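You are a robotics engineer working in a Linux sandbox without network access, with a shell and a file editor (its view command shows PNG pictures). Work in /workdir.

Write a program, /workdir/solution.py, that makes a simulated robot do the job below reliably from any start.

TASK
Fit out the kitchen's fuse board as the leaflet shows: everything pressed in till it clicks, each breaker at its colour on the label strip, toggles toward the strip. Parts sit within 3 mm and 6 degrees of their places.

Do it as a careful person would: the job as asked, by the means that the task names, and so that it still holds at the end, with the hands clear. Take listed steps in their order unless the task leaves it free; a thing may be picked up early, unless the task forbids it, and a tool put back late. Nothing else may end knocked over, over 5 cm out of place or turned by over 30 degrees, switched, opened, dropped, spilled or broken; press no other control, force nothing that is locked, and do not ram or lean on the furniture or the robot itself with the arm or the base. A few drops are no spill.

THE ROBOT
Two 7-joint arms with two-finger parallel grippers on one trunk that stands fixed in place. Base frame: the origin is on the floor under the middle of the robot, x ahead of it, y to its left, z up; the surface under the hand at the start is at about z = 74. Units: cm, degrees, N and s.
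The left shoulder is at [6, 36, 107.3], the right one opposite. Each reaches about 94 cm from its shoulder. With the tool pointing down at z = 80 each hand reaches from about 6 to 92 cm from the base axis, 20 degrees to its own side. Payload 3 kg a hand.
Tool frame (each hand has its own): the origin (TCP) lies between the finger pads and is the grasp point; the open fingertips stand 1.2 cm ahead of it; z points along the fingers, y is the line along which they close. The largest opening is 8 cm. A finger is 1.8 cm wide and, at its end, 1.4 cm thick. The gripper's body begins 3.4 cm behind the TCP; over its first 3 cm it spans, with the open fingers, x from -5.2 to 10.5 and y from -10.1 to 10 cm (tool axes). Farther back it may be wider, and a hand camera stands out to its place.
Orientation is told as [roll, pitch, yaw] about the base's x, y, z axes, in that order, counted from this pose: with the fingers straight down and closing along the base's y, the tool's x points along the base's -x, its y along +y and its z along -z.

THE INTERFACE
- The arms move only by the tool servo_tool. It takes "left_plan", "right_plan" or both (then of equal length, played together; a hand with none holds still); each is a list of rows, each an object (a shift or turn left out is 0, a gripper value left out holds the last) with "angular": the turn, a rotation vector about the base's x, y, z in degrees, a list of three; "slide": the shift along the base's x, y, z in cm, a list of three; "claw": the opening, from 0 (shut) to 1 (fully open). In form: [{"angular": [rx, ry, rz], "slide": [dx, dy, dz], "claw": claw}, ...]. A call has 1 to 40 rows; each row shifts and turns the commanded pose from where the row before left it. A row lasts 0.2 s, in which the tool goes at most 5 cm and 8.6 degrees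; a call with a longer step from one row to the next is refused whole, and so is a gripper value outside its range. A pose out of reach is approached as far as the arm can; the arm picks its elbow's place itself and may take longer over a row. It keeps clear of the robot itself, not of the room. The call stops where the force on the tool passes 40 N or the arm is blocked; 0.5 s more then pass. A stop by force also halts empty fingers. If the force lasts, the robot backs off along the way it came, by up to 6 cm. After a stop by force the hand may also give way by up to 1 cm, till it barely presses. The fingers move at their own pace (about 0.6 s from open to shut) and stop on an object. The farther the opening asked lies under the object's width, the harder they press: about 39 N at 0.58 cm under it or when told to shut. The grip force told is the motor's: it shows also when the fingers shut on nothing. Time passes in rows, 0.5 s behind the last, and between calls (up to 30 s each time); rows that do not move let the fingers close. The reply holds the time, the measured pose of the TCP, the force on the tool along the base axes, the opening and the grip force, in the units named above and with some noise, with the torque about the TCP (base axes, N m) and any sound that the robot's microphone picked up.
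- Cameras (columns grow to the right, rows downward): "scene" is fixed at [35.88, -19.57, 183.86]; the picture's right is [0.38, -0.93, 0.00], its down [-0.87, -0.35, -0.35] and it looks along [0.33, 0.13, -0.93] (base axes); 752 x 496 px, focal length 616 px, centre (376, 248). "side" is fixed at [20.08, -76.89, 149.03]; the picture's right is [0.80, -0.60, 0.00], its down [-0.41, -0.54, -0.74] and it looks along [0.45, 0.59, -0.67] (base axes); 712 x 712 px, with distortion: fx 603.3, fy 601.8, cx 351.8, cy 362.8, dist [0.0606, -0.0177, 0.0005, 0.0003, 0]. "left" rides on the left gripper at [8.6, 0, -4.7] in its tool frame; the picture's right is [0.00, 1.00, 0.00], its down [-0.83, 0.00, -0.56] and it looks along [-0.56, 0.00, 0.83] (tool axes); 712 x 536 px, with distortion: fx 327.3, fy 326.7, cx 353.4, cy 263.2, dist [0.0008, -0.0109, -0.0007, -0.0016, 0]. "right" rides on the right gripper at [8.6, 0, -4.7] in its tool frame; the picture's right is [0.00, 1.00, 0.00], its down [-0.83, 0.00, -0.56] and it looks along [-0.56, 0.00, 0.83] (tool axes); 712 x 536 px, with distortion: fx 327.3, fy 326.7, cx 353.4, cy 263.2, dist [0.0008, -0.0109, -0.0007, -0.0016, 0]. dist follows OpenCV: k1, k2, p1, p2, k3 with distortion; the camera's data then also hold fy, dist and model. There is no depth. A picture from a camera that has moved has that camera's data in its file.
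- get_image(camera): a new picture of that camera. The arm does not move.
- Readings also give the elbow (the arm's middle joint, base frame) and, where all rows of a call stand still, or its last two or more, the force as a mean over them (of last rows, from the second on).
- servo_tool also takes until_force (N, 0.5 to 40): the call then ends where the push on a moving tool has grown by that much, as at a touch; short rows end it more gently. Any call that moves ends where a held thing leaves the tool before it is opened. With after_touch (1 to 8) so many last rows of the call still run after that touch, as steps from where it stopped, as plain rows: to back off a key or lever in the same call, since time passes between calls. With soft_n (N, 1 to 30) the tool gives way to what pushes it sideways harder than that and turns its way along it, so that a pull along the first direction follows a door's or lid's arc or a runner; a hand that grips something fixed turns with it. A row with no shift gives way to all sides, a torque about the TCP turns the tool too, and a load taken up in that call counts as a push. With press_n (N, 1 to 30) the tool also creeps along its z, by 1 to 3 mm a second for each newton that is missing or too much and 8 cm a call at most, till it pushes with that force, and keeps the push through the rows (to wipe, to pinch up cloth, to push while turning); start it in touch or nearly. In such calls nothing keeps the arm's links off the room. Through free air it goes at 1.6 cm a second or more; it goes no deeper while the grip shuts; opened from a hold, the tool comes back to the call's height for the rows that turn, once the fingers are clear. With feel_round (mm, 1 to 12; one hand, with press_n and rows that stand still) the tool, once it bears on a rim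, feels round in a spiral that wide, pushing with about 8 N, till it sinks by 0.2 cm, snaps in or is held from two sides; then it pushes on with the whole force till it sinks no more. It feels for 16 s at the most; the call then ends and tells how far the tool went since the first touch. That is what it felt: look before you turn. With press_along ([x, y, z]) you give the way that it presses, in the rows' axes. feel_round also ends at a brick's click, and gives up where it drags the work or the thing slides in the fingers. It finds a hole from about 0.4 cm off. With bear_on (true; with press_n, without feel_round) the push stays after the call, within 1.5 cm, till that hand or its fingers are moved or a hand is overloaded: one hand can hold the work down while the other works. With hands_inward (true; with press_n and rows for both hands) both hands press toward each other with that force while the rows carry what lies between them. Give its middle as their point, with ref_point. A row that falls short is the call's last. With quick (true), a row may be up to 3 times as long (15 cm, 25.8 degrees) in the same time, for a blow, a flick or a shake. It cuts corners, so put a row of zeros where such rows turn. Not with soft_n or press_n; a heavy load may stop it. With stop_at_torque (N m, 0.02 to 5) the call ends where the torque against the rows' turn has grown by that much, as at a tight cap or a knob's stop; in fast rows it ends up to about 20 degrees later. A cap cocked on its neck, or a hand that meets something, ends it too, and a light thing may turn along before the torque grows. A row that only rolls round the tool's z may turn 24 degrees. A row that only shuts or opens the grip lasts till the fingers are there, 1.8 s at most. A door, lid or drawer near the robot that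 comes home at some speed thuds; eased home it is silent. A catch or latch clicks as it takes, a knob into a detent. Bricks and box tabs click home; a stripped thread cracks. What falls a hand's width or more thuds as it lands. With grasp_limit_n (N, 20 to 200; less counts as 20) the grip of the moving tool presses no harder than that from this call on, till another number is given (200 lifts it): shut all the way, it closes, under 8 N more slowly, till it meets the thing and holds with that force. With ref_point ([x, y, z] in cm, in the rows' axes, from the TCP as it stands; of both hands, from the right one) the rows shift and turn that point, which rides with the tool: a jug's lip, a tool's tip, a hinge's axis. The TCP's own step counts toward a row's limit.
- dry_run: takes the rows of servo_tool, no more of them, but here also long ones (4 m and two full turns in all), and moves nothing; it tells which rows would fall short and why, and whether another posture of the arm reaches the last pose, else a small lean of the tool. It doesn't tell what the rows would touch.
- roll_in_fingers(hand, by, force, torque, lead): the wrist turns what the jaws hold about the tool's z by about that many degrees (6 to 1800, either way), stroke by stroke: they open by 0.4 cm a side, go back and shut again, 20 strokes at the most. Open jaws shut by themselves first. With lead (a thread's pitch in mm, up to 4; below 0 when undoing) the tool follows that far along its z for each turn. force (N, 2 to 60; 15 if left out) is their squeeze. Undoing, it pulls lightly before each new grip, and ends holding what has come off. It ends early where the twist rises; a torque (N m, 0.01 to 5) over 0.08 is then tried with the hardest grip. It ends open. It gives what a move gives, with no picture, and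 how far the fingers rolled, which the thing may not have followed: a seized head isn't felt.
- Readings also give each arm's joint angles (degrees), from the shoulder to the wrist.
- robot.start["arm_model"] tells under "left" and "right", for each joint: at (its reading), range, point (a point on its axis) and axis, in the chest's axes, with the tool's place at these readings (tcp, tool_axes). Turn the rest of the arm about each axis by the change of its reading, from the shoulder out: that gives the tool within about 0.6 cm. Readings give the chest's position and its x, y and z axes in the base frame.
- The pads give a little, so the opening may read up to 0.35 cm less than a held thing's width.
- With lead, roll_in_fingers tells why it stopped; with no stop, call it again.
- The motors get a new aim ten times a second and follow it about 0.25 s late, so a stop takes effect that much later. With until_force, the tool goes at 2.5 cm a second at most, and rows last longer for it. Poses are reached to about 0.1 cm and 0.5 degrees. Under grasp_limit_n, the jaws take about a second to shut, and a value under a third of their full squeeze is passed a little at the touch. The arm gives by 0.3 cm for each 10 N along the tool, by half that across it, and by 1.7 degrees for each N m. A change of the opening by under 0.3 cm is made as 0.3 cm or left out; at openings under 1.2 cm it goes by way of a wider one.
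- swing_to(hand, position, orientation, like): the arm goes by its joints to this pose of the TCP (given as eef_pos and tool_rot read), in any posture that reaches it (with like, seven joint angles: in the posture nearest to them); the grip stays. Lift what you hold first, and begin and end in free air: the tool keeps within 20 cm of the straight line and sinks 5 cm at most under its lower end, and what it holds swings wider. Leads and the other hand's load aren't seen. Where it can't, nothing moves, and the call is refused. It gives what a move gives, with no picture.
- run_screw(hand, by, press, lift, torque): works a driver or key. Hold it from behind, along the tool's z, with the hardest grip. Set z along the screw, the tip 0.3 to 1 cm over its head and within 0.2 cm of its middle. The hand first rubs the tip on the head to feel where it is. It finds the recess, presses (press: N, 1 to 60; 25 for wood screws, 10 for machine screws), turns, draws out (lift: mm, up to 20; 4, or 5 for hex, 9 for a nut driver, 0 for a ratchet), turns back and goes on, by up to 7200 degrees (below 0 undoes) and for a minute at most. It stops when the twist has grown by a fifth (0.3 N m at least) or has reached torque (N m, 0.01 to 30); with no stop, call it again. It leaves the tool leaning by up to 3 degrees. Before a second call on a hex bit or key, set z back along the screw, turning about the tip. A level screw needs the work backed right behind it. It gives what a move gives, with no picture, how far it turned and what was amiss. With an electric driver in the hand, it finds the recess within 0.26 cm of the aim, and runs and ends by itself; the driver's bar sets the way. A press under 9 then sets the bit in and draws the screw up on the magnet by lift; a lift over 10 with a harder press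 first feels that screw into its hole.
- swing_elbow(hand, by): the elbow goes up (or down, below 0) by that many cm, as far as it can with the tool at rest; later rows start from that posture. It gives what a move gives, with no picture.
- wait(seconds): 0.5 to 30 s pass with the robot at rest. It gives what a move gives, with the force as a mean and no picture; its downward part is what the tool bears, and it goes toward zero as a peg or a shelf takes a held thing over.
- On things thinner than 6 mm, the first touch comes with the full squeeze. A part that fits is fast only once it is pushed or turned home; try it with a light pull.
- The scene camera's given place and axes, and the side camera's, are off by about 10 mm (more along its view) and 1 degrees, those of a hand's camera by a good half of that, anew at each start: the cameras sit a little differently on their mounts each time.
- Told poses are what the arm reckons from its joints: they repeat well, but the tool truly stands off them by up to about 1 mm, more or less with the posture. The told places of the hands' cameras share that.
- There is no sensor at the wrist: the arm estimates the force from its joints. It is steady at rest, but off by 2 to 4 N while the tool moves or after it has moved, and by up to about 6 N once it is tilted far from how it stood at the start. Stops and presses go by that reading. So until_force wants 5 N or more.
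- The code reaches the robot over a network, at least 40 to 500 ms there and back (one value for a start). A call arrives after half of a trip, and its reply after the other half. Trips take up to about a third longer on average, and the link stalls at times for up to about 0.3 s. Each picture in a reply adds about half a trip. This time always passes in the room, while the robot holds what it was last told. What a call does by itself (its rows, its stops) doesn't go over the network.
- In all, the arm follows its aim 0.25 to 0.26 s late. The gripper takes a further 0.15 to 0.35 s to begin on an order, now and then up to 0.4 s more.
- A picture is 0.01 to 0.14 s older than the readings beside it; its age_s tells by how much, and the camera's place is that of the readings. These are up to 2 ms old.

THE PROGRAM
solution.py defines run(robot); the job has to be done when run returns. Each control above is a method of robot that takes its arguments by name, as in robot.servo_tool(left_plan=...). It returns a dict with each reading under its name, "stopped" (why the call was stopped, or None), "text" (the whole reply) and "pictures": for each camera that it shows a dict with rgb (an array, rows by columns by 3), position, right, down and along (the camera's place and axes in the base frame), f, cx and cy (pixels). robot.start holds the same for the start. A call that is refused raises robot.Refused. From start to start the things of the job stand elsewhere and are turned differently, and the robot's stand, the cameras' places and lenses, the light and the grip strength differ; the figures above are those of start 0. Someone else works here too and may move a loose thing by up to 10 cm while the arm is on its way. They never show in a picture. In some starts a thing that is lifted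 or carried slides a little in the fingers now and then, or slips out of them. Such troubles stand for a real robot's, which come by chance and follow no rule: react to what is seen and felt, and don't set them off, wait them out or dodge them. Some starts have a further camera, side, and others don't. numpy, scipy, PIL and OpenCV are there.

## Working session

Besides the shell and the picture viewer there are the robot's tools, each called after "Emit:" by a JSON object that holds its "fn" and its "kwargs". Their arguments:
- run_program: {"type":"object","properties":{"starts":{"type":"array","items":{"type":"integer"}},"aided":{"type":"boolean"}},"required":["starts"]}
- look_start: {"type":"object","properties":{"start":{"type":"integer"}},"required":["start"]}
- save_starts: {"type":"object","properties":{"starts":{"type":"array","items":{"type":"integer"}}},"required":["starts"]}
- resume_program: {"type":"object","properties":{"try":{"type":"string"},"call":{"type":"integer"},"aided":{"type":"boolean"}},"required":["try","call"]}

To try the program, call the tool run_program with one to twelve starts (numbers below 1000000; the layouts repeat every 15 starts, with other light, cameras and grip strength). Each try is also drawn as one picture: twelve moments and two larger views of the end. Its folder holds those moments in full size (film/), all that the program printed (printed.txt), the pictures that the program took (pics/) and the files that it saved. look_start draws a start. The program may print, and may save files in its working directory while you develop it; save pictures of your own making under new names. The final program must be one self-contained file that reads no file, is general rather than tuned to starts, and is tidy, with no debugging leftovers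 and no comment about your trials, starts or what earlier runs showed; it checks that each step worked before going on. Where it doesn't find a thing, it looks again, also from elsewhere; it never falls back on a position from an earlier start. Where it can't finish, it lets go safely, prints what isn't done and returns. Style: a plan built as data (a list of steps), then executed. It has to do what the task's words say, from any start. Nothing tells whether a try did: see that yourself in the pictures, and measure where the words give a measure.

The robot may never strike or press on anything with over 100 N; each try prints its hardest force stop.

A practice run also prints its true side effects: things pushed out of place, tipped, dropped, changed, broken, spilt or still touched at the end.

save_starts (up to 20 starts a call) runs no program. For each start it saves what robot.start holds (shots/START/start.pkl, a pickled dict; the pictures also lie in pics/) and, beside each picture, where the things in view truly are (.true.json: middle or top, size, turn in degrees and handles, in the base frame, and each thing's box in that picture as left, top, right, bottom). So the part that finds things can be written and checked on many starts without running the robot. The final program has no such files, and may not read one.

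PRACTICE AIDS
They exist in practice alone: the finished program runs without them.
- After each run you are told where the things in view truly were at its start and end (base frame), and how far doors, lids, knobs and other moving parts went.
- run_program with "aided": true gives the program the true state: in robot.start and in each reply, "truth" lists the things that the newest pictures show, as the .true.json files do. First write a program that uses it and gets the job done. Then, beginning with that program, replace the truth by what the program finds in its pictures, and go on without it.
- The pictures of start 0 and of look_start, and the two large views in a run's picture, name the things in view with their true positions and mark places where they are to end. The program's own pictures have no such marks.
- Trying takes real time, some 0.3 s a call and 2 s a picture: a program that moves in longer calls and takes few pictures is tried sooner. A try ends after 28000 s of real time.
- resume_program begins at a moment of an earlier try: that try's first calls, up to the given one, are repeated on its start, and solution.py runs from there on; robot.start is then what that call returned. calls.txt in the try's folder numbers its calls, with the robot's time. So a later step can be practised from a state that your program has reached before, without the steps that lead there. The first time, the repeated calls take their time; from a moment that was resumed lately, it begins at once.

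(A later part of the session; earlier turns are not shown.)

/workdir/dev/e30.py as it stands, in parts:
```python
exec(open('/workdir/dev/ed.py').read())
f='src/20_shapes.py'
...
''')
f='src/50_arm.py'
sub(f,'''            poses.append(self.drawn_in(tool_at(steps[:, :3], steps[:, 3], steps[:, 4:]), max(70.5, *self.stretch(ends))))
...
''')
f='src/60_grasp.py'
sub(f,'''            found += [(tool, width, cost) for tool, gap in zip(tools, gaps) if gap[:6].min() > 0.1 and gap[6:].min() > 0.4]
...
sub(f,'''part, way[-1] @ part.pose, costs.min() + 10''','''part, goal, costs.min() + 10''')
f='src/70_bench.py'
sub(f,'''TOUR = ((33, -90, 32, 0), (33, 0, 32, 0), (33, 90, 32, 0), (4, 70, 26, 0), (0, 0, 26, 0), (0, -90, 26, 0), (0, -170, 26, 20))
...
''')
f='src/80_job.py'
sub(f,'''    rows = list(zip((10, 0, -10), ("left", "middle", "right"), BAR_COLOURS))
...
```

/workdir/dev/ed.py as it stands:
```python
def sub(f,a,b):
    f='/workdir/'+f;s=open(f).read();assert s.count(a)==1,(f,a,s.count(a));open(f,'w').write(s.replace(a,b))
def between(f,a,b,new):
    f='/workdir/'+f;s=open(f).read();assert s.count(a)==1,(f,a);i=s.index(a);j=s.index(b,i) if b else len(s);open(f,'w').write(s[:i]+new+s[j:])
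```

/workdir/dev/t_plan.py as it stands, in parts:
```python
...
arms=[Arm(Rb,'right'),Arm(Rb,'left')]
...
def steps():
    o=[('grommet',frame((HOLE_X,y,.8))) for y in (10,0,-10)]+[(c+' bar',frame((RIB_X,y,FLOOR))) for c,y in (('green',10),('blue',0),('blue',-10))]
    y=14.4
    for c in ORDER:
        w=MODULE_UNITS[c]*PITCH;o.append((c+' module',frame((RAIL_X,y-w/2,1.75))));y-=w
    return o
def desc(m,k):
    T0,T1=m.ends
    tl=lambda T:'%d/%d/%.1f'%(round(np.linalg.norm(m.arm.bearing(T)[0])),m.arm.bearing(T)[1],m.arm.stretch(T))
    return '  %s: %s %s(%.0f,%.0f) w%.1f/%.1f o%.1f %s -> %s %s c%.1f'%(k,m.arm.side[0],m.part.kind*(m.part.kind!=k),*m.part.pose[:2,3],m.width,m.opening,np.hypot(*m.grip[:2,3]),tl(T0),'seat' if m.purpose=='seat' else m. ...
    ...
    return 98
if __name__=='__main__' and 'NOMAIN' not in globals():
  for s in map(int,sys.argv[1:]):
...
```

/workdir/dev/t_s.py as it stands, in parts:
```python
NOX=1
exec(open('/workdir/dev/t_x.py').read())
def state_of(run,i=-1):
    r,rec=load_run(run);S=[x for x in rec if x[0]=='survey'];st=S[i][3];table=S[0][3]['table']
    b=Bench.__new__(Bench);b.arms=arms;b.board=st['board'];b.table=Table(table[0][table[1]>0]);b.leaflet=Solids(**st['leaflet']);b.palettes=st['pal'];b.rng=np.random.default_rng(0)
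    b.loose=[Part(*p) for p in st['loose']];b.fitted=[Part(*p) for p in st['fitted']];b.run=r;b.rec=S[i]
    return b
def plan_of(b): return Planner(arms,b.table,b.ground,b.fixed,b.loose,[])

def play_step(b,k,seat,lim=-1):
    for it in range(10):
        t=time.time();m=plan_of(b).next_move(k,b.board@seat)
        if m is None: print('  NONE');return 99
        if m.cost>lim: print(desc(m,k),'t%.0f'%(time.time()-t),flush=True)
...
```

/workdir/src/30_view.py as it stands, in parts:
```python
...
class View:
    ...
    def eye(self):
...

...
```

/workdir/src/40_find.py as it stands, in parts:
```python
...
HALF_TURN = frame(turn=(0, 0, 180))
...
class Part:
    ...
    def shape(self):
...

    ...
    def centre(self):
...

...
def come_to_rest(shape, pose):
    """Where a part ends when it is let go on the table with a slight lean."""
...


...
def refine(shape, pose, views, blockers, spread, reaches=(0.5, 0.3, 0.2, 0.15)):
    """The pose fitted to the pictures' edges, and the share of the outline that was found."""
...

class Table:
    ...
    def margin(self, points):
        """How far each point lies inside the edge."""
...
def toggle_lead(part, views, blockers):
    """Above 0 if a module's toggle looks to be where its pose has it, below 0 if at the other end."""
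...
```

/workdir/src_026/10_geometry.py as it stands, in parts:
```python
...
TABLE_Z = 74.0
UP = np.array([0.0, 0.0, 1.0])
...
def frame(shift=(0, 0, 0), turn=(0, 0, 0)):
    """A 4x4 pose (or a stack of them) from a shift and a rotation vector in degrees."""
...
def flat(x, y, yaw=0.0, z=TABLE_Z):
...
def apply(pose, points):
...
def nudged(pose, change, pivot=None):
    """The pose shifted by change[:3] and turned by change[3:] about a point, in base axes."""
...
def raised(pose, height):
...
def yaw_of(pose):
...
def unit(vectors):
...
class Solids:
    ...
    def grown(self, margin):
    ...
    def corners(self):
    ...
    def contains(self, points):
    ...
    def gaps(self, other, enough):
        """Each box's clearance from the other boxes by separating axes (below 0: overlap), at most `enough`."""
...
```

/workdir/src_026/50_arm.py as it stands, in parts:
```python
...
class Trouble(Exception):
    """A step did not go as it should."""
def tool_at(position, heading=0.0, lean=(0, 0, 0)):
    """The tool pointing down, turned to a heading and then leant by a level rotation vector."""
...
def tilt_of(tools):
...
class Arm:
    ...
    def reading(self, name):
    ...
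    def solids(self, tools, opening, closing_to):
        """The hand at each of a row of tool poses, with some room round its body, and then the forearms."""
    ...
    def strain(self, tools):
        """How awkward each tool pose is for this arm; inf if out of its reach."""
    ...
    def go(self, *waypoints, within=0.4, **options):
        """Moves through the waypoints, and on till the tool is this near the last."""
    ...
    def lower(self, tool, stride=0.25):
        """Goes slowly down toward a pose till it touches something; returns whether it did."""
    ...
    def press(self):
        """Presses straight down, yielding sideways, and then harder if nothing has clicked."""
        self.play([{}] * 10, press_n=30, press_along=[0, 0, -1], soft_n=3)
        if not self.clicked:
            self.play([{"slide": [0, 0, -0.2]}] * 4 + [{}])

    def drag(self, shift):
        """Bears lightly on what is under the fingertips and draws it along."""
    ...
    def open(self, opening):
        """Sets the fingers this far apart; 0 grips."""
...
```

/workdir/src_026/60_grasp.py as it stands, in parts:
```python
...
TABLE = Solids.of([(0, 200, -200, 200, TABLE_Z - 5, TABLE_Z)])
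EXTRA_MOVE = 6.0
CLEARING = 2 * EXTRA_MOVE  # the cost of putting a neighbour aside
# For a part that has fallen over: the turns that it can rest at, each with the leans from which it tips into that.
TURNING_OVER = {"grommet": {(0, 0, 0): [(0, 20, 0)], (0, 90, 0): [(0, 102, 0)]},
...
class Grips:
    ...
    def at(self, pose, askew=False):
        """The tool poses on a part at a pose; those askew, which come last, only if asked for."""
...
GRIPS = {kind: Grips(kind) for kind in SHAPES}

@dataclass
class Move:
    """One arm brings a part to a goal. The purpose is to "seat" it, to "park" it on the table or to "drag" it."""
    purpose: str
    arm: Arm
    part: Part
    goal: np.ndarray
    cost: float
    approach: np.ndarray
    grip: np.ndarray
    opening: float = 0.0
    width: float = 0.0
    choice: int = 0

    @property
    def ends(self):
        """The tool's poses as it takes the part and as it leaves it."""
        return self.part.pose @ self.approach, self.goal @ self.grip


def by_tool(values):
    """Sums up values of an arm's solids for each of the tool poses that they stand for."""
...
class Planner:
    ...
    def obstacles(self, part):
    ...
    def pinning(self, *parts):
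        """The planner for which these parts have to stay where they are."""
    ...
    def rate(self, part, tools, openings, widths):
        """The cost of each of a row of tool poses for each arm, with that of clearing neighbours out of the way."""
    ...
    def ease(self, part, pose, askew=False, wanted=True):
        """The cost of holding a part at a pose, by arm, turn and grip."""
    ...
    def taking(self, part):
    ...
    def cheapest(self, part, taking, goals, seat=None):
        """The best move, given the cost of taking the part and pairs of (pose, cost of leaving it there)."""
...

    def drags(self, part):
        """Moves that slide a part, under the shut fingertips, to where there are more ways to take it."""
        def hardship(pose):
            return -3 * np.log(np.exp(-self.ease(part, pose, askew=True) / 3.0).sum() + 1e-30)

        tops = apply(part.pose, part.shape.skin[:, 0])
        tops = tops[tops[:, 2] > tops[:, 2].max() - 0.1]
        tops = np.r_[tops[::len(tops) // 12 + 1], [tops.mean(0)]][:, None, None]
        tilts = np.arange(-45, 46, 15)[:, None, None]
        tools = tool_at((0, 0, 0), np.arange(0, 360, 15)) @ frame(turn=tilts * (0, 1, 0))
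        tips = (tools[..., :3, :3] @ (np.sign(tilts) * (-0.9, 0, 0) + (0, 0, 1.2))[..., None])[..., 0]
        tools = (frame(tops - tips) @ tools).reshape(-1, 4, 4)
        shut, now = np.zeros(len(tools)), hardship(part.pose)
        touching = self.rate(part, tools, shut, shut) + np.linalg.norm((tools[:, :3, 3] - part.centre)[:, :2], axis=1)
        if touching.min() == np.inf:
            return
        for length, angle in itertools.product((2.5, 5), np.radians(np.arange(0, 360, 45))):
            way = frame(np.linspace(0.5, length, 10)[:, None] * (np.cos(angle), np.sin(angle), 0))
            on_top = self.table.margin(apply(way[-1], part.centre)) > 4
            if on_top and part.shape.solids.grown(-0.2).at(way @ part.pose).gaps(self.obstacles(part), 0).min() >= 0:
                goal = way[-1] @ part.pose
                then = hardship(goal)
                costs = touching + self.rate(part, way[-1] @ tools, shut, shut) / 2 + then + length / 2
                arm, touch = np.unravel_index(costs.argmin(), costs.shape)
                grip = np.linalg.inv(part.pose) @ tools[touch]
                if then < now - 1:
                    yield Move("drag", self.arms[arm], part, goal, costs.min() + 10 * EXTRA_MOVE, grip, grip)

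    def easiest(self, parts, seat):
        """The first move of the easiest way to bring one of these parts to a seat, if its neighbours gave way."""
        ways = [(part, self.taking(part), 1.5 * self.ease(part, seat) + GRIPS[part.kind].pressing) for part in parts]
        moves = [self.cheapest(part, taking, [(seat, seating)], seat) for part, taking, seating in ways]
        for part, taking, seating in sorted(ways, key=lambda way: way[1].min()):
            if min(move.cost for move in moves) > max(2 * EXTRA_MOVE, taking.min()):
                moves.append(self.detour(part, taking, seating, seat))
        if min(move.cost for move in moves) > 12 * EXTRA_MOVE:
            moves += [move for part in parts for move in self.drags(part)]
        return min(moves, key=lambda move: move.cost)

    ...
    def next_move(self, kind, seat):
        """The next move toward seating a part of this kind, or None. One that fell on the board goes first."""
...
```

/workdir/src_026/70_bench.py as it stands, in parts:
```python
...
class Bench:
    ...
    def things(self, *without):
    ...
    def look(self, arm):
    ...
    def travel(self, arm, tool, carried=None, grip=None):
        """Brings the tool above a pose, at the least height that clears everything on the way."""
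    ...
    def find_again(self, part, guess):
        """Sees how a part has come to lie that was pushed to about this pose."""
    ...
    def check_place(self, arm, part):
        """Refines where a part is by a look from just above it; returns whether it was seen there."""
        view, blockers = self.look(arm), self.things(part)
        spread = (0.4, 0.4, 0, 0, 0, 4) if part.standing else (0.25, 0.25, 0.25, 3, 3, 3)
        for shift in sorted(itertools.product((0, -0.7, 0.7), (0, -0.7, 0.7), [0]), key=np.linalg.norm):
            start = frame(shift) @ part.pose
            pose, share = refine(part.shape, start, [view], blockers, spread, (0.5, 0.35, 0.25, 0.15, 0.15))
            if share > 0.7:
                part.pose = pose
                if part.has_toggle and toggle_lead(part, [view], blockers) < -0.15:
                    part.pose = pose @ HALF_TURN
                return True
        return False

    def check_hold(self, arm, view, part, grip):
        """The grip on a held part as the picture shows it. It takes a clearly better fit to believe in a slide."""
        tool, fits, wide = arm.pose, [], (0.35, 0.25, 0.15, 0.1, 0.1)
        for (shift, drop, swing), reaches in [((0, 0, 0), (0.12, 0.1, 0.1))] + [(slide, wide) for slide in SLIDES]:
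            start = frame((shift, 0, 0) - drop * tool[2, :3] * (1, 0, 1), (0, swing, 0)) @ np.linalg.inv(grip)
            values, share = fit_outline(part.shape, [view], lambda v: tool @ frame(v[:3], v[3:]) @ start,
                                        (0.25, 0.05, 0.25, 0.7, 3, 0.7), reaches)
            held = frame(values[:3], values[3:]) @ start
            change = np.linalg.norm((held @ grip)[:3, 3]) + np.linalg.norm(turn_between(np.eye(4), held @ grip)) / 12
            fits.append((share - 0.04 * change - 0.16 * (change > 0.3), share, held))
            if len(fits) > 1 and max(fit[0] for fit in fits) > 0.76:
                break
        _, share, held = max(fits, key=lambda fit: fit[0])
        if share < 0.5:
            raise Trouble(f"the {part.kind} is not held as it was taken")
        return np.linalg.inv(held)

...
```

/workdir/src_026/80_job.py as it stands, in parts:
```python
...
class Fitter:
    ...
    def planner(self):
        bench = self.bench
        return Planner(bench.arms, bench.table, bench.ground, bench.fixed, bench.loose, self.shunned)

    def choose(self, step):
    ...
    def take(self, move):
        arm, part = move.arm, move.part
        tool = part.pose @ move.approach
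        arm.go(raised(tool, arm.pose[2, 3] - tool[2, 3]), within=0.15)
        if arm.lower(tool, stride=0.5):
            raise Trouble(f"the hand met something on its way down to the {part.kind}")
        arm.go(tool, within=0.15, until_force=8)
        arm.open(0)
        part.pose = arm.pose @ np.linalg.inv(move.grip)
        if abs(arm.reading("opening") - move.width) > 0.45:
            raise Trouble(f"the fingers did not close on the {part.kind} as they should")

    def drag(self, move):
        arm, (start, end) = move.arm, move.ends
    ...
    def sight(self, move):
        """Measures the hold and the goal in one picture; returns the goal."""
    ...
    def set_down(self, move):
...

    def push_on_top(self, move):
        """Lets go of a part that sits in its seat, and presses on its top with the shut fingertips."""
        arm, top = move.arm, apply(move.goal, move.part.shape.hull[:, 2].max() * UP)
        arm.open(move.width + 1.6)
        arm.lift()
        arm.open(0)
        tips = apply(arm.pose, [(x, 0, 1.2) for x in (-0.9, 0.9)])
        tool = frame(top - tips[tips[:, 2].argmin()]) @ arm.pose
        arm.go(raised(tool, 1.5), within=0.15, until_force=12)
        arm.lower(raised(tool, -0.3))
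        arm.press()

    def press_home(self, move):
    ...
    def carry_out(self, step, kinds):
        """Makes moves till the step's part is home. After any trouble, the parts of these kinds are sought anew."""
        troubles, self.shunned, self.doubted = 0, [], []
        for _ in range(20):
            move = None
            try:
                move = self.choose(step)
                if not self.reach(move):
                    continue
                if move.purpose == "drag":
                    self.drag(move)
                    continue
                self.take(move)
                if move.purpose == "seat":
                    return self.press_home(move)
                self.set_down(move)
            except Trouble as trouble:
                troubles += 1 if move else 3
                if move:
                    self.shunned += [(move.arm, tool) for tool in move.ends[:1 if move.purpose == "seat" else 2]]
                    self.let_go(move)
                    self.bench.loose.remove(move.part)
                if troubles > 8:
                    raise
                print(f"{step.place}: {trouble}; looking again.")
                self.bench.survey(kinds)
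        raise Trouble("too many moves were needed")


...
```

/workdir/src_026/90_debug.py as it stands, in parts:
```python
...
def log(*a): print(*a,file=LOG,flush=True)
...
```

```bash
cd /workdir; cat > dev/e31.py <<'E'
exec(open('/workdir/dev/ed.py').read())
f='src/60_grasp.py'
sub(f,'''    """One arm brings a part to a goal. The purpose is to "seat" it, to "park" it on the table or to "drag" it."""
''','''    """One arm brings a part to a goal, to "seat" it, to "park" it on the table, to "drag" it or to "rake" with it.

    A rake starts at its goal and sweeps the catch along."""
''')
sub(f,'''    choice: int = 0
''','''    choice: int = 0
    catch: Part = None
    sweep: np.ndarray = None
''')
between(f,'''    def drags(self, part):''','''    def easiest(''','''    def hardship(self, part, pose):
        """How few and how awkward the ways are to take a part at a pose."""
        return -3 * np.log(np.exp(-self.ease(part, pose, askew=True) / 3.0).sum() + 1e-30)

    def slides(self, part):
        """The free shifts over the table that make a part easier to take, each with what then remains to pay."""
        now, slides = self.hardship(part, part.pose), []
        for length, angle in itertools.product((2.5, 5), np.radians(np.arange(0, 360, 22.5))):
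            shift = length * np.array([np.cos(angle), np.sin(angle), 0])
            way = frame(np.linspace(0.1, 1, 10)[:, None] * shift) @ part.pose
            on_top = self.table.margin(part.centre + shift) > 4
            if on_top and part.shape.solids.grown(-0.2).at(way).gaps(self.obstacles(part), 0).min() >= 0:
                slides.append((shift, self.hardship(part, way[-1])))
        return [(shift, then + np.linalg.norm(shift) / 2) for shift, then in slides if then < now - 1]

    def drags(self, part, slides):
        """Moves that slide a part under the shut fingertips."""
        tops = apply(part.pose, part.shape.skin[:, 0])
        height, size = np.ptp(tops[:, 2]), np.ptp(part.shape.hull, axis=0)
        tops = tops[tops[:, 2] > tops[:, 2].max() - 0.1]
        tops = np.r_[tops[::len(tops) // 12 + 1], [tops.mean(0)]][:, None, None]
        tilts = np.arange(-45, 46, 15)[:, None, None]
        tools = tool_at((0, 0, 0), np.arange(0, 360, 15)) @ frame(turn=tilts * (0, 1, 0))
        tips = (tools[..., :3, :3] @ (np.sign(tilts) * (-0.9, 0, 0) + (0, 0, 1.2))[..., None])[..., 0]
        tools = (frame(tops - tips) @ tools).reshape(-1, 4, 4)
        shut = np.zeros(len(tools))
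        touching = self.rate(part, tools, shut, shut) + np.linalg.norm((tools[:, :3, 3] - part.centre)[:, :2], axis=1)
        for shift, then in slides if touching.min() < np.inf else []:
            tipping = max(height * (abs(unit(shift) @ part.pose[:3, :3]) / size).max() - 0.8, 0)
            costs = touching + self.rate(part, frame(shift) @ tools, shut, shut) / 2 + then
            arm, touch = np.unravel_index(costs.argmin(), costs.shape)
            grip, cost = np.linalg.inv(part.pose) @ tools[touch], costs.min() + (10 + 3 * tipping) * EXTRA_MOVE
            yield Move("drag", self.arms[arm], part, frame(shift) @ part.pose, cost, grip, grip)

    def rakes(self, catch, slides):
        """Moves that set a module beyond a part which is out of the fingers' reach, and slide it with its side."""
        modules = [part for part in self.parts if part.sort == "module" and part.standing and part is not catch]
        takings = {module: self.pinning(catch).taking(module) for module in modules}
        for module in sorted(modules, key=lambda module: np.linalg.norm(module.centre - catch.centre))[:6]:
            others = [part for part in self.parts if part not in (module, catch)]
            before, after = self.pinning(catch, *others), replace(self, parts=others).pinning(*others)
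            for (shift, then), turn, offset in itertools.product(slides, (-90, 90), (-3.2, 3.2)):
                ahead = unit(shift)
                back = ((catch.centre - catch.solids.corners()) @ ahead).max() + module.shape.solids.half[0, 1] + RAKE_GAP
                yaw, sweep = np.degrees(np.arctan2(ahead[1], ahead[0])) + turn, shift + RAKE_GAP * ahead
                start = flat(*(catch.centre - back * ahead)[:2], yaw, TABLE_Z + 0.4) @ frame((offset, 0, 0))
                way = module.shape.solids.at(frame(np.linspace(0, 1, 4)[:, None] * sweep) @ start)
                if way.gaps(after.fixed, 0.5).min() >= 0.5:
                    costs = before.ease(module, start, wanted=np.isfinite(takings[module]).any((0, 1)))
                    costs += after.ease(module, frame(sweep) @ start, wanted=np.isfinite(costs).any(0)) / 2
                    move = self.cheapest(module, takings[module], [(start, costs + then + 9 * EXTRA_MOVE)])
                    yield replace(move, purpose="rake", catch=catch, sweep=sweep)

''')
sub(f,'''            moves += [move for part in parts for move in self.drags(part)]
''','''            for part in parts:
                slides = self.slides(part)
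                moves += [*self.drags(part, slides), *self.rakes(part, slides)]
''')
sub(f,'''# For a part that has fallen over:''','''RAKE_GAP = 0.8  # how far behind its catch a rake is set
# For a part that has fallen over:''')
f='src/70_bench.py'
between(f,'''        for shift in sorted(itertools.product((0, -0.7, 0.7), (0, -0.7, 0.7), [0])''','''    def check_hold''','''        for shift in sorted(itertools.product((0, -0.7, 0.7), (0, -0.7, 0.7), [0]), key=np.linalg.norm):
            start = frame(shift) @ part.pose
            fits.append(refine(part.shape, start, [view], blockers, spread, (0.5, 0.35, 0.25, 0.15, 0.15)))
            if fits[-1][1] > 0.7:
                break
        pose, share = max(fits, key=lambda fit: fit[1])
        if share < 0.58:
            return False
        reverse = part.has_toggle and toggle_lead(Part(part.kind, pose), [view], blockers) < -0.15
        part.pose = pose @ HALF_TURN if reverse else pose
        return True

''')
sub(f,'''        view, blockers = self.look(arm), self.things(part)
''','''        view, blockers, fits = self.look(arm), self.things(part), []
''')
f='src/50_arm.py'
sub(f,'''        """Presses straight down, yielding sideways, and then harder if nothing has clicked."""
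''','''        """Presses straight down with a firm grip, yielding sideways, and then harder if nothing has clicked."""
        self.open(0)
''')
f='src/80_job.py'
sub(f,'''        arm.open(0)
        part.pose = arm.pose @ np.linalg.inv(move.grip)
        if abs(arm.reading("opening") - move.width) > 0.45:
            raise Trouble(f"the fingers did not close on the {part.kind} as they should")
''','''        arm.open(0)
        part.pose = arm.pose @ np.linalg.inv(move.grip)
        if abs(arm.reading("opening") - move.width) > 0.45:
            raise Trouble(f"the fingers did not close on the {part.kind} as they should")
        arm.open(arm.reading("opening") - 0.3)  # jaws that drive on would shoot a slipping part away
''')
sub(f,'''        bench = self.bench
        view = bench.look(move.arm)
''','''        if not move.arm.holding:
            raise Trouble("the part left the fingers")
        bench = self.bench
        view = bench.look(move.arm)
''')
sub(f,'''    def push_on_top(self, move):
''','''    def rake(self, move):
        """Sweeps the catch along with the held module, and puts that back where it stood."""
        arm, catch, origin = move.arm, move.catch, move.part.pose
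        self.bench.travel(arm, move.goal @ move.grip, move.part, move.grip)
        start = self.sight(move) @ move.grip
        arm.go(raised(start, arm.pose[2, 3] - start[2, 3]), within=0.15)
        if arm.lower(start, stride=0.5):
            raise Trouble(f"the {move.part.kind} met something on its way down behind the {catch.kind}")
        arm.lower(frame(move.sweep) @ start, stride=0.4)
        catch.pose = frame(move.sweep - RAKE_GAP * unit(move.sweep)) @ catch.pose
        arm.go(frame(-0.5 * unit(move.sweep)) @ arm.pose)
        self.set_down(replace(move, goal=origin))
        self.bench.find_again(catch, catch.pose)

    def push_on_top(self, move):
''')
sub(f,'''                if move.purpose == "drag":
                    self.drag(move)
                    continue
                self.take(move)
                if move.purpose == "seat":
                    return self.press_home(move)
                self.set_down(move)
''','''                if move.purpose != "drag":
                    self.take(move)
                actions[move.purpose](move)
                if move.purpose == "seat":
                    return
''')
sub(f,'''        troubles, self.shunned, self.doubted = 0, [], []
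''','''        actions = {"seat": self.press_home, "park": self.set_down, "drag": self.drag, "rake": self.rake}
        troubles, self.shunned, self.doubted = 0, [], []
''')
E
python3 dev/e31.py; cat > dev/t_rake.py <<'E'
exec(open('/workdir/dev/t_s.py').read())
def play(b,k,seat):
    for it in range(8):
        t=time.time();m=plan_of(b).next_move(k,b.board@seat)
        if m is None: print('  NONE t%.0f'%(time.time()-t));return
        print(desc(m,k),'' if m.sweep is None else 'sweep%s'%m.sweep[:2].round(1),'t%.0f'%(time.time()-t),flush=True)
        if m.purpose=='rake': m.catch.pose=frame(m.sweep-RAKE_GAP*unit(m.sweep))@m.catch.pose
        elif m.part.kind==k and m.purpose!='drag': return
        else: m.part.pose=m.goal if m.purpose!='park' else come_to_rest(m.part.shape,m.goal)
if __name__=='__main__':
  for i in (2,3):
    b=state_of('026_start89',i);print(i,[(p.centre,yaw_of(p.pose)) for p in b.loose if p.kind=='green bar']);play(b,'green bar',steps()[3][1])
E
export OMP_NUM_THREADS=1; sed -i "s/if __name__=='__main__' and 'NOMAIN' not in globals()/if __name__=='__main__' and 'NOMAIN' not in globals()/" dev/t_plan.py; python3 dev/t_rake.py
```

```text
2 [(array([ 97.201, -34.277,  75.25 ]), np.float64(-35.161300074369315))]
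  green bar: r purple module(59,-48) w4.5/6.1 o0.3 0/85/46.3 -> park[ 62. -61.] up0 0/30/53.0 c0.3  t1
  green bar: r (97,-34) w0.0/0.0 o3.2 45/194/71.5 -> drag[ 93. -36.] up0 45/194/67.2 c85.1  t1
  green bar: r (93,-36) w1.4/6.0 o0.1 35/189/70.3 -> park[ 76. -64.] up0 35/90/64.6 c22.0  t1
3 [(array([ 95.842, -33.204,  74.798]), np.float64(-12.801988050551497))]
  NONE t1
```

```bash
cd /workdir; export OMP_NUM_THREADS=1; cat > dev/t_rk2.py <<'E'
exec(open('/workdir/dev/t_s.py').read())
for i in (2,3):
    b=state_of('026_start89',i);pl=plan_of(b);c=next(p for p in b.loose if p.kind=='green bar')
    print(b.leaflet[:1].corners().round(1)[:,:].tolist())
    S=pl.slides(c);print([(s[:2].round(1),round(t)) for s,t in S])
    for m in sorted(pl.rakes(c,S),key=lambda m:m.cost)[:4]: print(desc(m,'x'),m.sweep)
    print([(p.kind,p.centre[:2].round(),round(float(pl.taking(p).min()))) for p in b.loose if p.sort=='module' and p.centre[1]<-20])
E
python3 dev/t_rk2.py
```

```text
[[87.8, -24.7, 74.3], [102.4, -29.7, 102.3], [101.8, 15.4, 74.2], [116.4, 10.4, 102.2], [88.4, -24.9, 73.9], [103.0, -29.9, 101.9], [102.5, 15.2, 73.8], [117.1, 10.2, 101.8]]
[(array([-2.3, -1. ]), 15), (array([-1.8, -1.8]), 17), (array([-4.6,  1.9]), 11), (array([-5.,  0.]), 9), (array([-4.6, -1.9]), 8), (array([-3.5, -3.5]), 12), (array([-1.9, -4.6]), 35)]
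  x: r white module(76,-50) w4.5/6.1 o0.4 85/-87/65.1 -> rake[103. -35.] up0 85/22/78.6 cinf [-3.049 -1.263  0.   ]
  x: r white module(76,-50) w4.5/6.1 o0.4 85/-87/65.1 -> rake[103. -35.] up0 85/202/115.2 cinf [-3.049 -1.263  0.   ]
  x: r white module(76,-50) w4.5/6.1 o0.4 85/-87/65.1 -> rake[ 99. -38.] up0 85/-22/74.6 cinf [-5.359  2.22   0.   ]
  x: r white module(76,-50) w4.5/6.1 o0.4 85/-87/65.1 -> rake[ 99. -38.] up0 85/157/111.4 cinf [-5.359  2.22   0.   ]
[('purple module', array([ 65., -53.]), 0), ('purple module', array([ 59., -48.]), 0), ('green module', array([ 60., -39.]), 0), ('black module', array([ 61., -74.]), 0), ('white module', array([ 76., -50.]), 0), ('orange module', array([ 68., -74.]), 0)]
[[87.8, -24.7, 74.3], [102.4, -29.7, 102.3], [101.8, 15.4, 74.2], [116.4, 10.4, 102.2], [88.4, -24.9, 73.9], [103.0, -29.9, 101.9], [102.5, 15.2, 73.8], [117.1, 10.2, 101.8]]
[(array([-1.9, -4.6]), 10)]
[('purple module', array([ 65., -53.]), 0), ('purple module', array([ 59., -48.]), 0), ('green module', array([ 60., -39.]), 0), ('black module', array([ 61., -74.]), 0), ('white module', array([ 76., -50.]), 0), ('orange module', array([ 68., -74.]), 0)]
```

```bash
cd /workdir; export OMP_NUM_THREADS=1; cat > dev/t_rk3.py <<'E'
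exec(open('/workdir/dev/t_s.py').read())
a=arms[0]
# farthest radial position of the rake's tip, by push direction
for kind in ('purple module','green bar'):
  g=GRIPS[kind];T0=g.at(np.eye(4))[0];print(kind,len(T0))
  for ang in (180,200,215,230,245,260,270):
    best=[]
    for turn in (-90,90):
      for lean in (0,):
        for R in np.arange(100,80,-.25):
            yaw=ang+turn+(90 if 'bar' in kind else 0);d=np.array([np.cos(np.radians(ang)),np.sin(np.radians(ang)),0]);side=np.cross(d,UP);side*=np.sign(side[0]+1e-9)
            P=flat(*(np.array([6+R,-36,0])-(3.2 if 'mod' in kind else 2.7)*side-.85*d)[:2],yaw,74.4);T=P@T0
            ok=np.isfinite(a.strain(T))&(abs(T[:,2,1])<.7)&(T[:,2,2]<-.4)
            if ok.any():
                ok[ok]=by_tool(a.solids(T[ok],g.openings[0][ok],g.widths[ok]).gaps(TABLE,.1)<.08)==0
            if ok.any(): k=np.flatnonzero(ok)[0];best.append((R,'w%.1f'%g.widths[k],T0[k,:3,3].round(1).tolist(),round(tilt_of(T[k]))));break
    print(' ',ang,max(best))
E
python3 dev/t_rk3.py
```

```text
purple module 532
  180 (np.float64(90.25), 'w4.5', [0.0, 0.8, 6.2], 55)
  200 (np.float64(91.25), 'w4.5', [0.0, 0.8, 6.2], 55)
  215 (np.float64(91.5), 'w4.5', [0.0, 0.8, 6.2], 55)
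  230 (np.float64(91.0), 'w1.7', [2.5, 0.0, 1.9], 50)
  245 (np.float64(92.75), 'w1.7', [0.2, 0.0, 6.0], 55)
  260 (np.float64(93.5), 'w1.7', [0.2, 0.0, 6.1], 50)
  270 (np.float64(94.5), 'w1.7', [2.5, 0.0, 1.9], 50)
green bar 2456
  180 (np.float64(89.0), 'w7.0', [1.0, 0.0, 1.8], 45)
  200 (np.float64(90.0), 'w7.0', [1.0, -0.3, 1.8], 45)
  215 (np.float64(90.5), 'w7.0', [1.0, -0.3, 1.8], 45)
  230 (np.float64(91.0), 'w1.4', [0.0, 2.7, 2.3], 55)
  245 (np.float64(93.25), 'w1.4', [0.0, 2.7, 2.3], 50)
  260 (np.float64(94.25), 'w1.4', [0.0, 2.7, 2.3], 50)
  270 (np.float64(94.5), 'w1.4', [0.0, 2.7, 2.3], 50)
```

```bash
cd /workdir; cat > dev/e32.py <<'E'
exec(open('/workdir/dev/ed.py').read())
f='src/60_grasp.py'
between(f,'''    def hardship(self, part, pose):''','''    def easiest(''','''    def hardship(self, part, pose):
        """How few and how awkward the ways are to take a part at a pose, and how far out it lies."""
        distance = min(np.hypot(*(apply(pose, part.shape.centre) - arm.shoulder)[:2]) for arm in self.arms)
        return 3 * max(distance - 86, 0) - 3 * np.log(np.exp(-self.ease(part, pose, askew=True) / 3.0).sum() + 1e-30)

    def prospect(self, part, way, limit):
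        """The hardship after a part has slid through these poses; inf if it can't, or gains nothing on the limit."""
        free = part.shape.solids.grown(-0.2).at(way).gaps(self.obstacles(part), 0).min() >= 0
        if free and self.table.margin(apply(way[-1], part.shape.centre)) > 4:
            hardship = self.hardship(part, way[-1])
            if hardship < limit - 1:
                return hardship
        return np.inf

    def drags(self, part):
        """Moves that slide a part, under the shut fingertips, to where it is easier to take."""
        tops = apply(part.pose, part.shape.skin[:, 0])
        slimness = np.ptp(tops[:, 2]) / np.ptp(part.shape.hull, axis=0)
        tops = tops[tops[:, 2] > tops[:, 2].max() - 0.1]
        tops = np.r_[tops[::len(tops) // 12 + 1], [tops.mean(0)]][:, None, None]
        tilts = np.arange(-45, 46, 15)[:, None, None]
        tools = tool_at((0, 0, 0), np.arange(0, 360, 15)) @ frame(turn=tilts * (0, 1, 0))
        tips = (tools[..., :3, :3] @ (np.sign(tilts) * (-0.9, 0, 0) + (0, 0, 1.2))[..., None])[..., 0]
        tools = (frame(tops - tips) @ tools).reshape(-1, 4, 4)
        shut, now = np.zeros(len(tools)), self.hardship(part, part.pose)
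        touching = self.rate(part, tools, shut, shut) + np.linalg.norm((tools[:, :3, 3] - part.centre)[:, :2], axis=1)
        if touching.min() == np.inf:
            return
        for length, angle in itertools.product((2.5, 5, 7.5), np.radians(np.arange(0, 360, 15))):
            ahead = np.array([np.cos(angle), np.sin(angle), 0])
            way = frame(np.linspace(0.5, length, 10)[:, None] * ahead)
            then = self.prospect(part, way @ part.pose, now)
            if then < np.inf:
                tipping = max((slimness * abs(ahead @ part.pose[:3, :3])).max() - 0.6, 0)
                costs = touching + self.rate(part, way[-1] @ tools, shut, shut) / 2 + then + length / 2 + 40 * tipping
                arm, touch = np.unravel_index(costs.argmin(), costs.shape)
                grip, cost = np.linalg.inv(part.pose) @ tools[touch], costs.min() + LAST_RESORT
                yield Move("drag", self.arms[arm], part, way[-1] @ part.pose, cost, grip, grip)

    def rakes(self, catch, module):
        """Moves that set a module behind a part which the fingers can't get at, and push it on with its side."""
        others = self.pinning(*(part for part in self.parts if part not in (catch, module)))
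        before, after = others.pinning(catch), replace(others, parts=[])
        taking, now = self.pinning(catch).taking(module), self.hardship(catch, catch.pose)
        length, width, _ = module.shape.solids.half[1]
        for yaw, side, end, overlap in itertools.product(range(0, 360, 15), (-1, 1), (-1, 1), (1.5, 3, 5)):
            turned = flat(0, 0, yaw, TABLE_Z + 0.4)
            along, across, _ = (apply(catch.pose, catch.shape.hull) @ turned[:3, :3] * (end, side, 1)).T
            tip = along.min() + overlap
            start = turned @ frame((end * (tip - length), side * (across[along < tip + 0.8].min() - 0.8 - width), 0))
            setting = before.ease(module, start)
            for sweep in np.outer((4, 7), side * turned[:3, 1]) if setting.min() < np.inf else []:
                swept = module.shape.solids.at(frame(np.linspace(0, 1, 5)[:, None] * sweep) @ start)
                if swept.gaps(after.fixed, 0.5).min() >= 0.5:
                    way = pushed(catch, module.shape.solids.at(start), sweep)
                    costs = setting + after.ease(module, frame(sweep) @ start) / 2 + self.prospect(catch, way, now)
                    move = self.cheapest(module, taking, [(start, costs + LAST_RESORT)])
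                    yield replace(move, purpose="rake", catch=catch, sweep=sweep)

''')
sub(f,'''                slides = self.slides(part)
                moves += [*self.drags(part, slides), *self.rakes(part, slides)]
''','''                moves += self.drags(part)
                modules = [other for other in self.parts if other.sort == "module" and other.standing and other is not part]
                for module in sorted(modules, key=lambda module: np.linalg.norm(module.centre - part.centre))[:3]:
                    moves += self.rakes(part, module)
''')
sub(f,'''RAKE_GAP = 0.8  # how far behind its catch a rake is set
''','''LAST_RESORT = 10 * EXTRA_MOVE  # the cost of sliding a part about
''')
sub(f,'''@dataclass
class Planner:''','''def pushed(part, pusher, sweep):
    """The poses that a part slides and turns through on the table while solids sweep into it."""
    poses, step = [part.pose], sweep / 30
    inertia = np.var(apply(part.pose, part.shape.hull)[:, :2], axis=0).sum()
    for count in range(1, 31):
        points, centre = apply(poses[-1], part.shape.hull), apply(poses[-1], part.shape.centre)
        touched = points[pusher.contains(points - count * step)]
        if len(touched):
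            lever = (touched.mean(0) - centre) * (1, 1, 0)
            turn = np.cross(lever, step) / (inertia + lever @ lever)
            poses.append(nudged(poses[-1], (*step - np.cross(turn, lever), *np.degrees(turn)), centre))
    return np.array(poses)


@dataclass
class Planner:''')
f='src/80_job.py'
sub(f,'''        catch.pose = frame(move.sweep - RAKE_GAP * unit(move.sweep)) @ catch.pose
''','''        catch.pose = pushed(catch, move.part.shape.solids.at(move.goal), move.sweep)[-1]
''')
sub('dev/t_rake.py',"frame(m.sweep-RAKE_GAP*unit(m.sweep))@m.catch.pose","pushed(m.catch,m.part.shape.solids.at(m.goal),m.sweep)[-1];print('    ->',m.catch.centre.round(1),round(yaw_of(m.catch.pose)))")
E
python3 dev/e32.py; export OMP_NUM_THREADS=1; python3 dev/t_rake.py
```

```text
2 [(array([ 97.201, -34.277,  75.25 ]), np.float64(-35.161300074369315))]
  green bar: r purple module(59,-48) w4.5/6.1 o0.3 0/85/46.3 -> park[ 62. -61.] up0 0/30/53.0 c0.3  t10
  green bar: r (97,-34) w0.0/0.0 o3.2 45/194/71.5 -> drag[ 92. -40.] up0 45/194/66.7 c75.6  t9
  green bar: r (92,-40) w7.0/8.0 o0.1 30/144/71.4 -> park[ 82. -42.] up0 30/89/68.2 c14.3  t1
3 [(array([ 95.842, -33.204,  74.798]), np.float64(-12.801988050551497))]
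  NONE t6
```

```bash
cd /workdir && ls && wc -l src/*.py && cat build.sh && ls runs | tail -5
```

```text
build.sh
dev
pics
runs
shots
solution.py
src
src_020
src_025
src_026
src_026a
src_026b
start0
v
   134 src/10_geometry.py
   165 src/20_shapes.py
   169 src/30_view.py
   363 src/40_find.py
   199 src/50_arm.py
   342 src/60_grasp.py
   255 src/70_bench.py
   220 src/80_job.py
    86 src/90_debug.py
  1933 total
#!/bin/bash
cd /workdir
python3 - "$1" <<'P'
import sys,glob,ast
fs=sorted(glob.glob('src/[0-8]*.py' if sys.argv[1]=='final' else 'src/[0-9]*.py'))
s='\n\n\n'.join(open(f).read().strip('\n') for f in fs)+'\n'
ast.parse(s);open('solution.py','w').write(s);print(s.count('\n'),'lines',sys.argv[1] or 'dev')
P
026_start85
026_start86
026_start87
026_start88
026_start89
```

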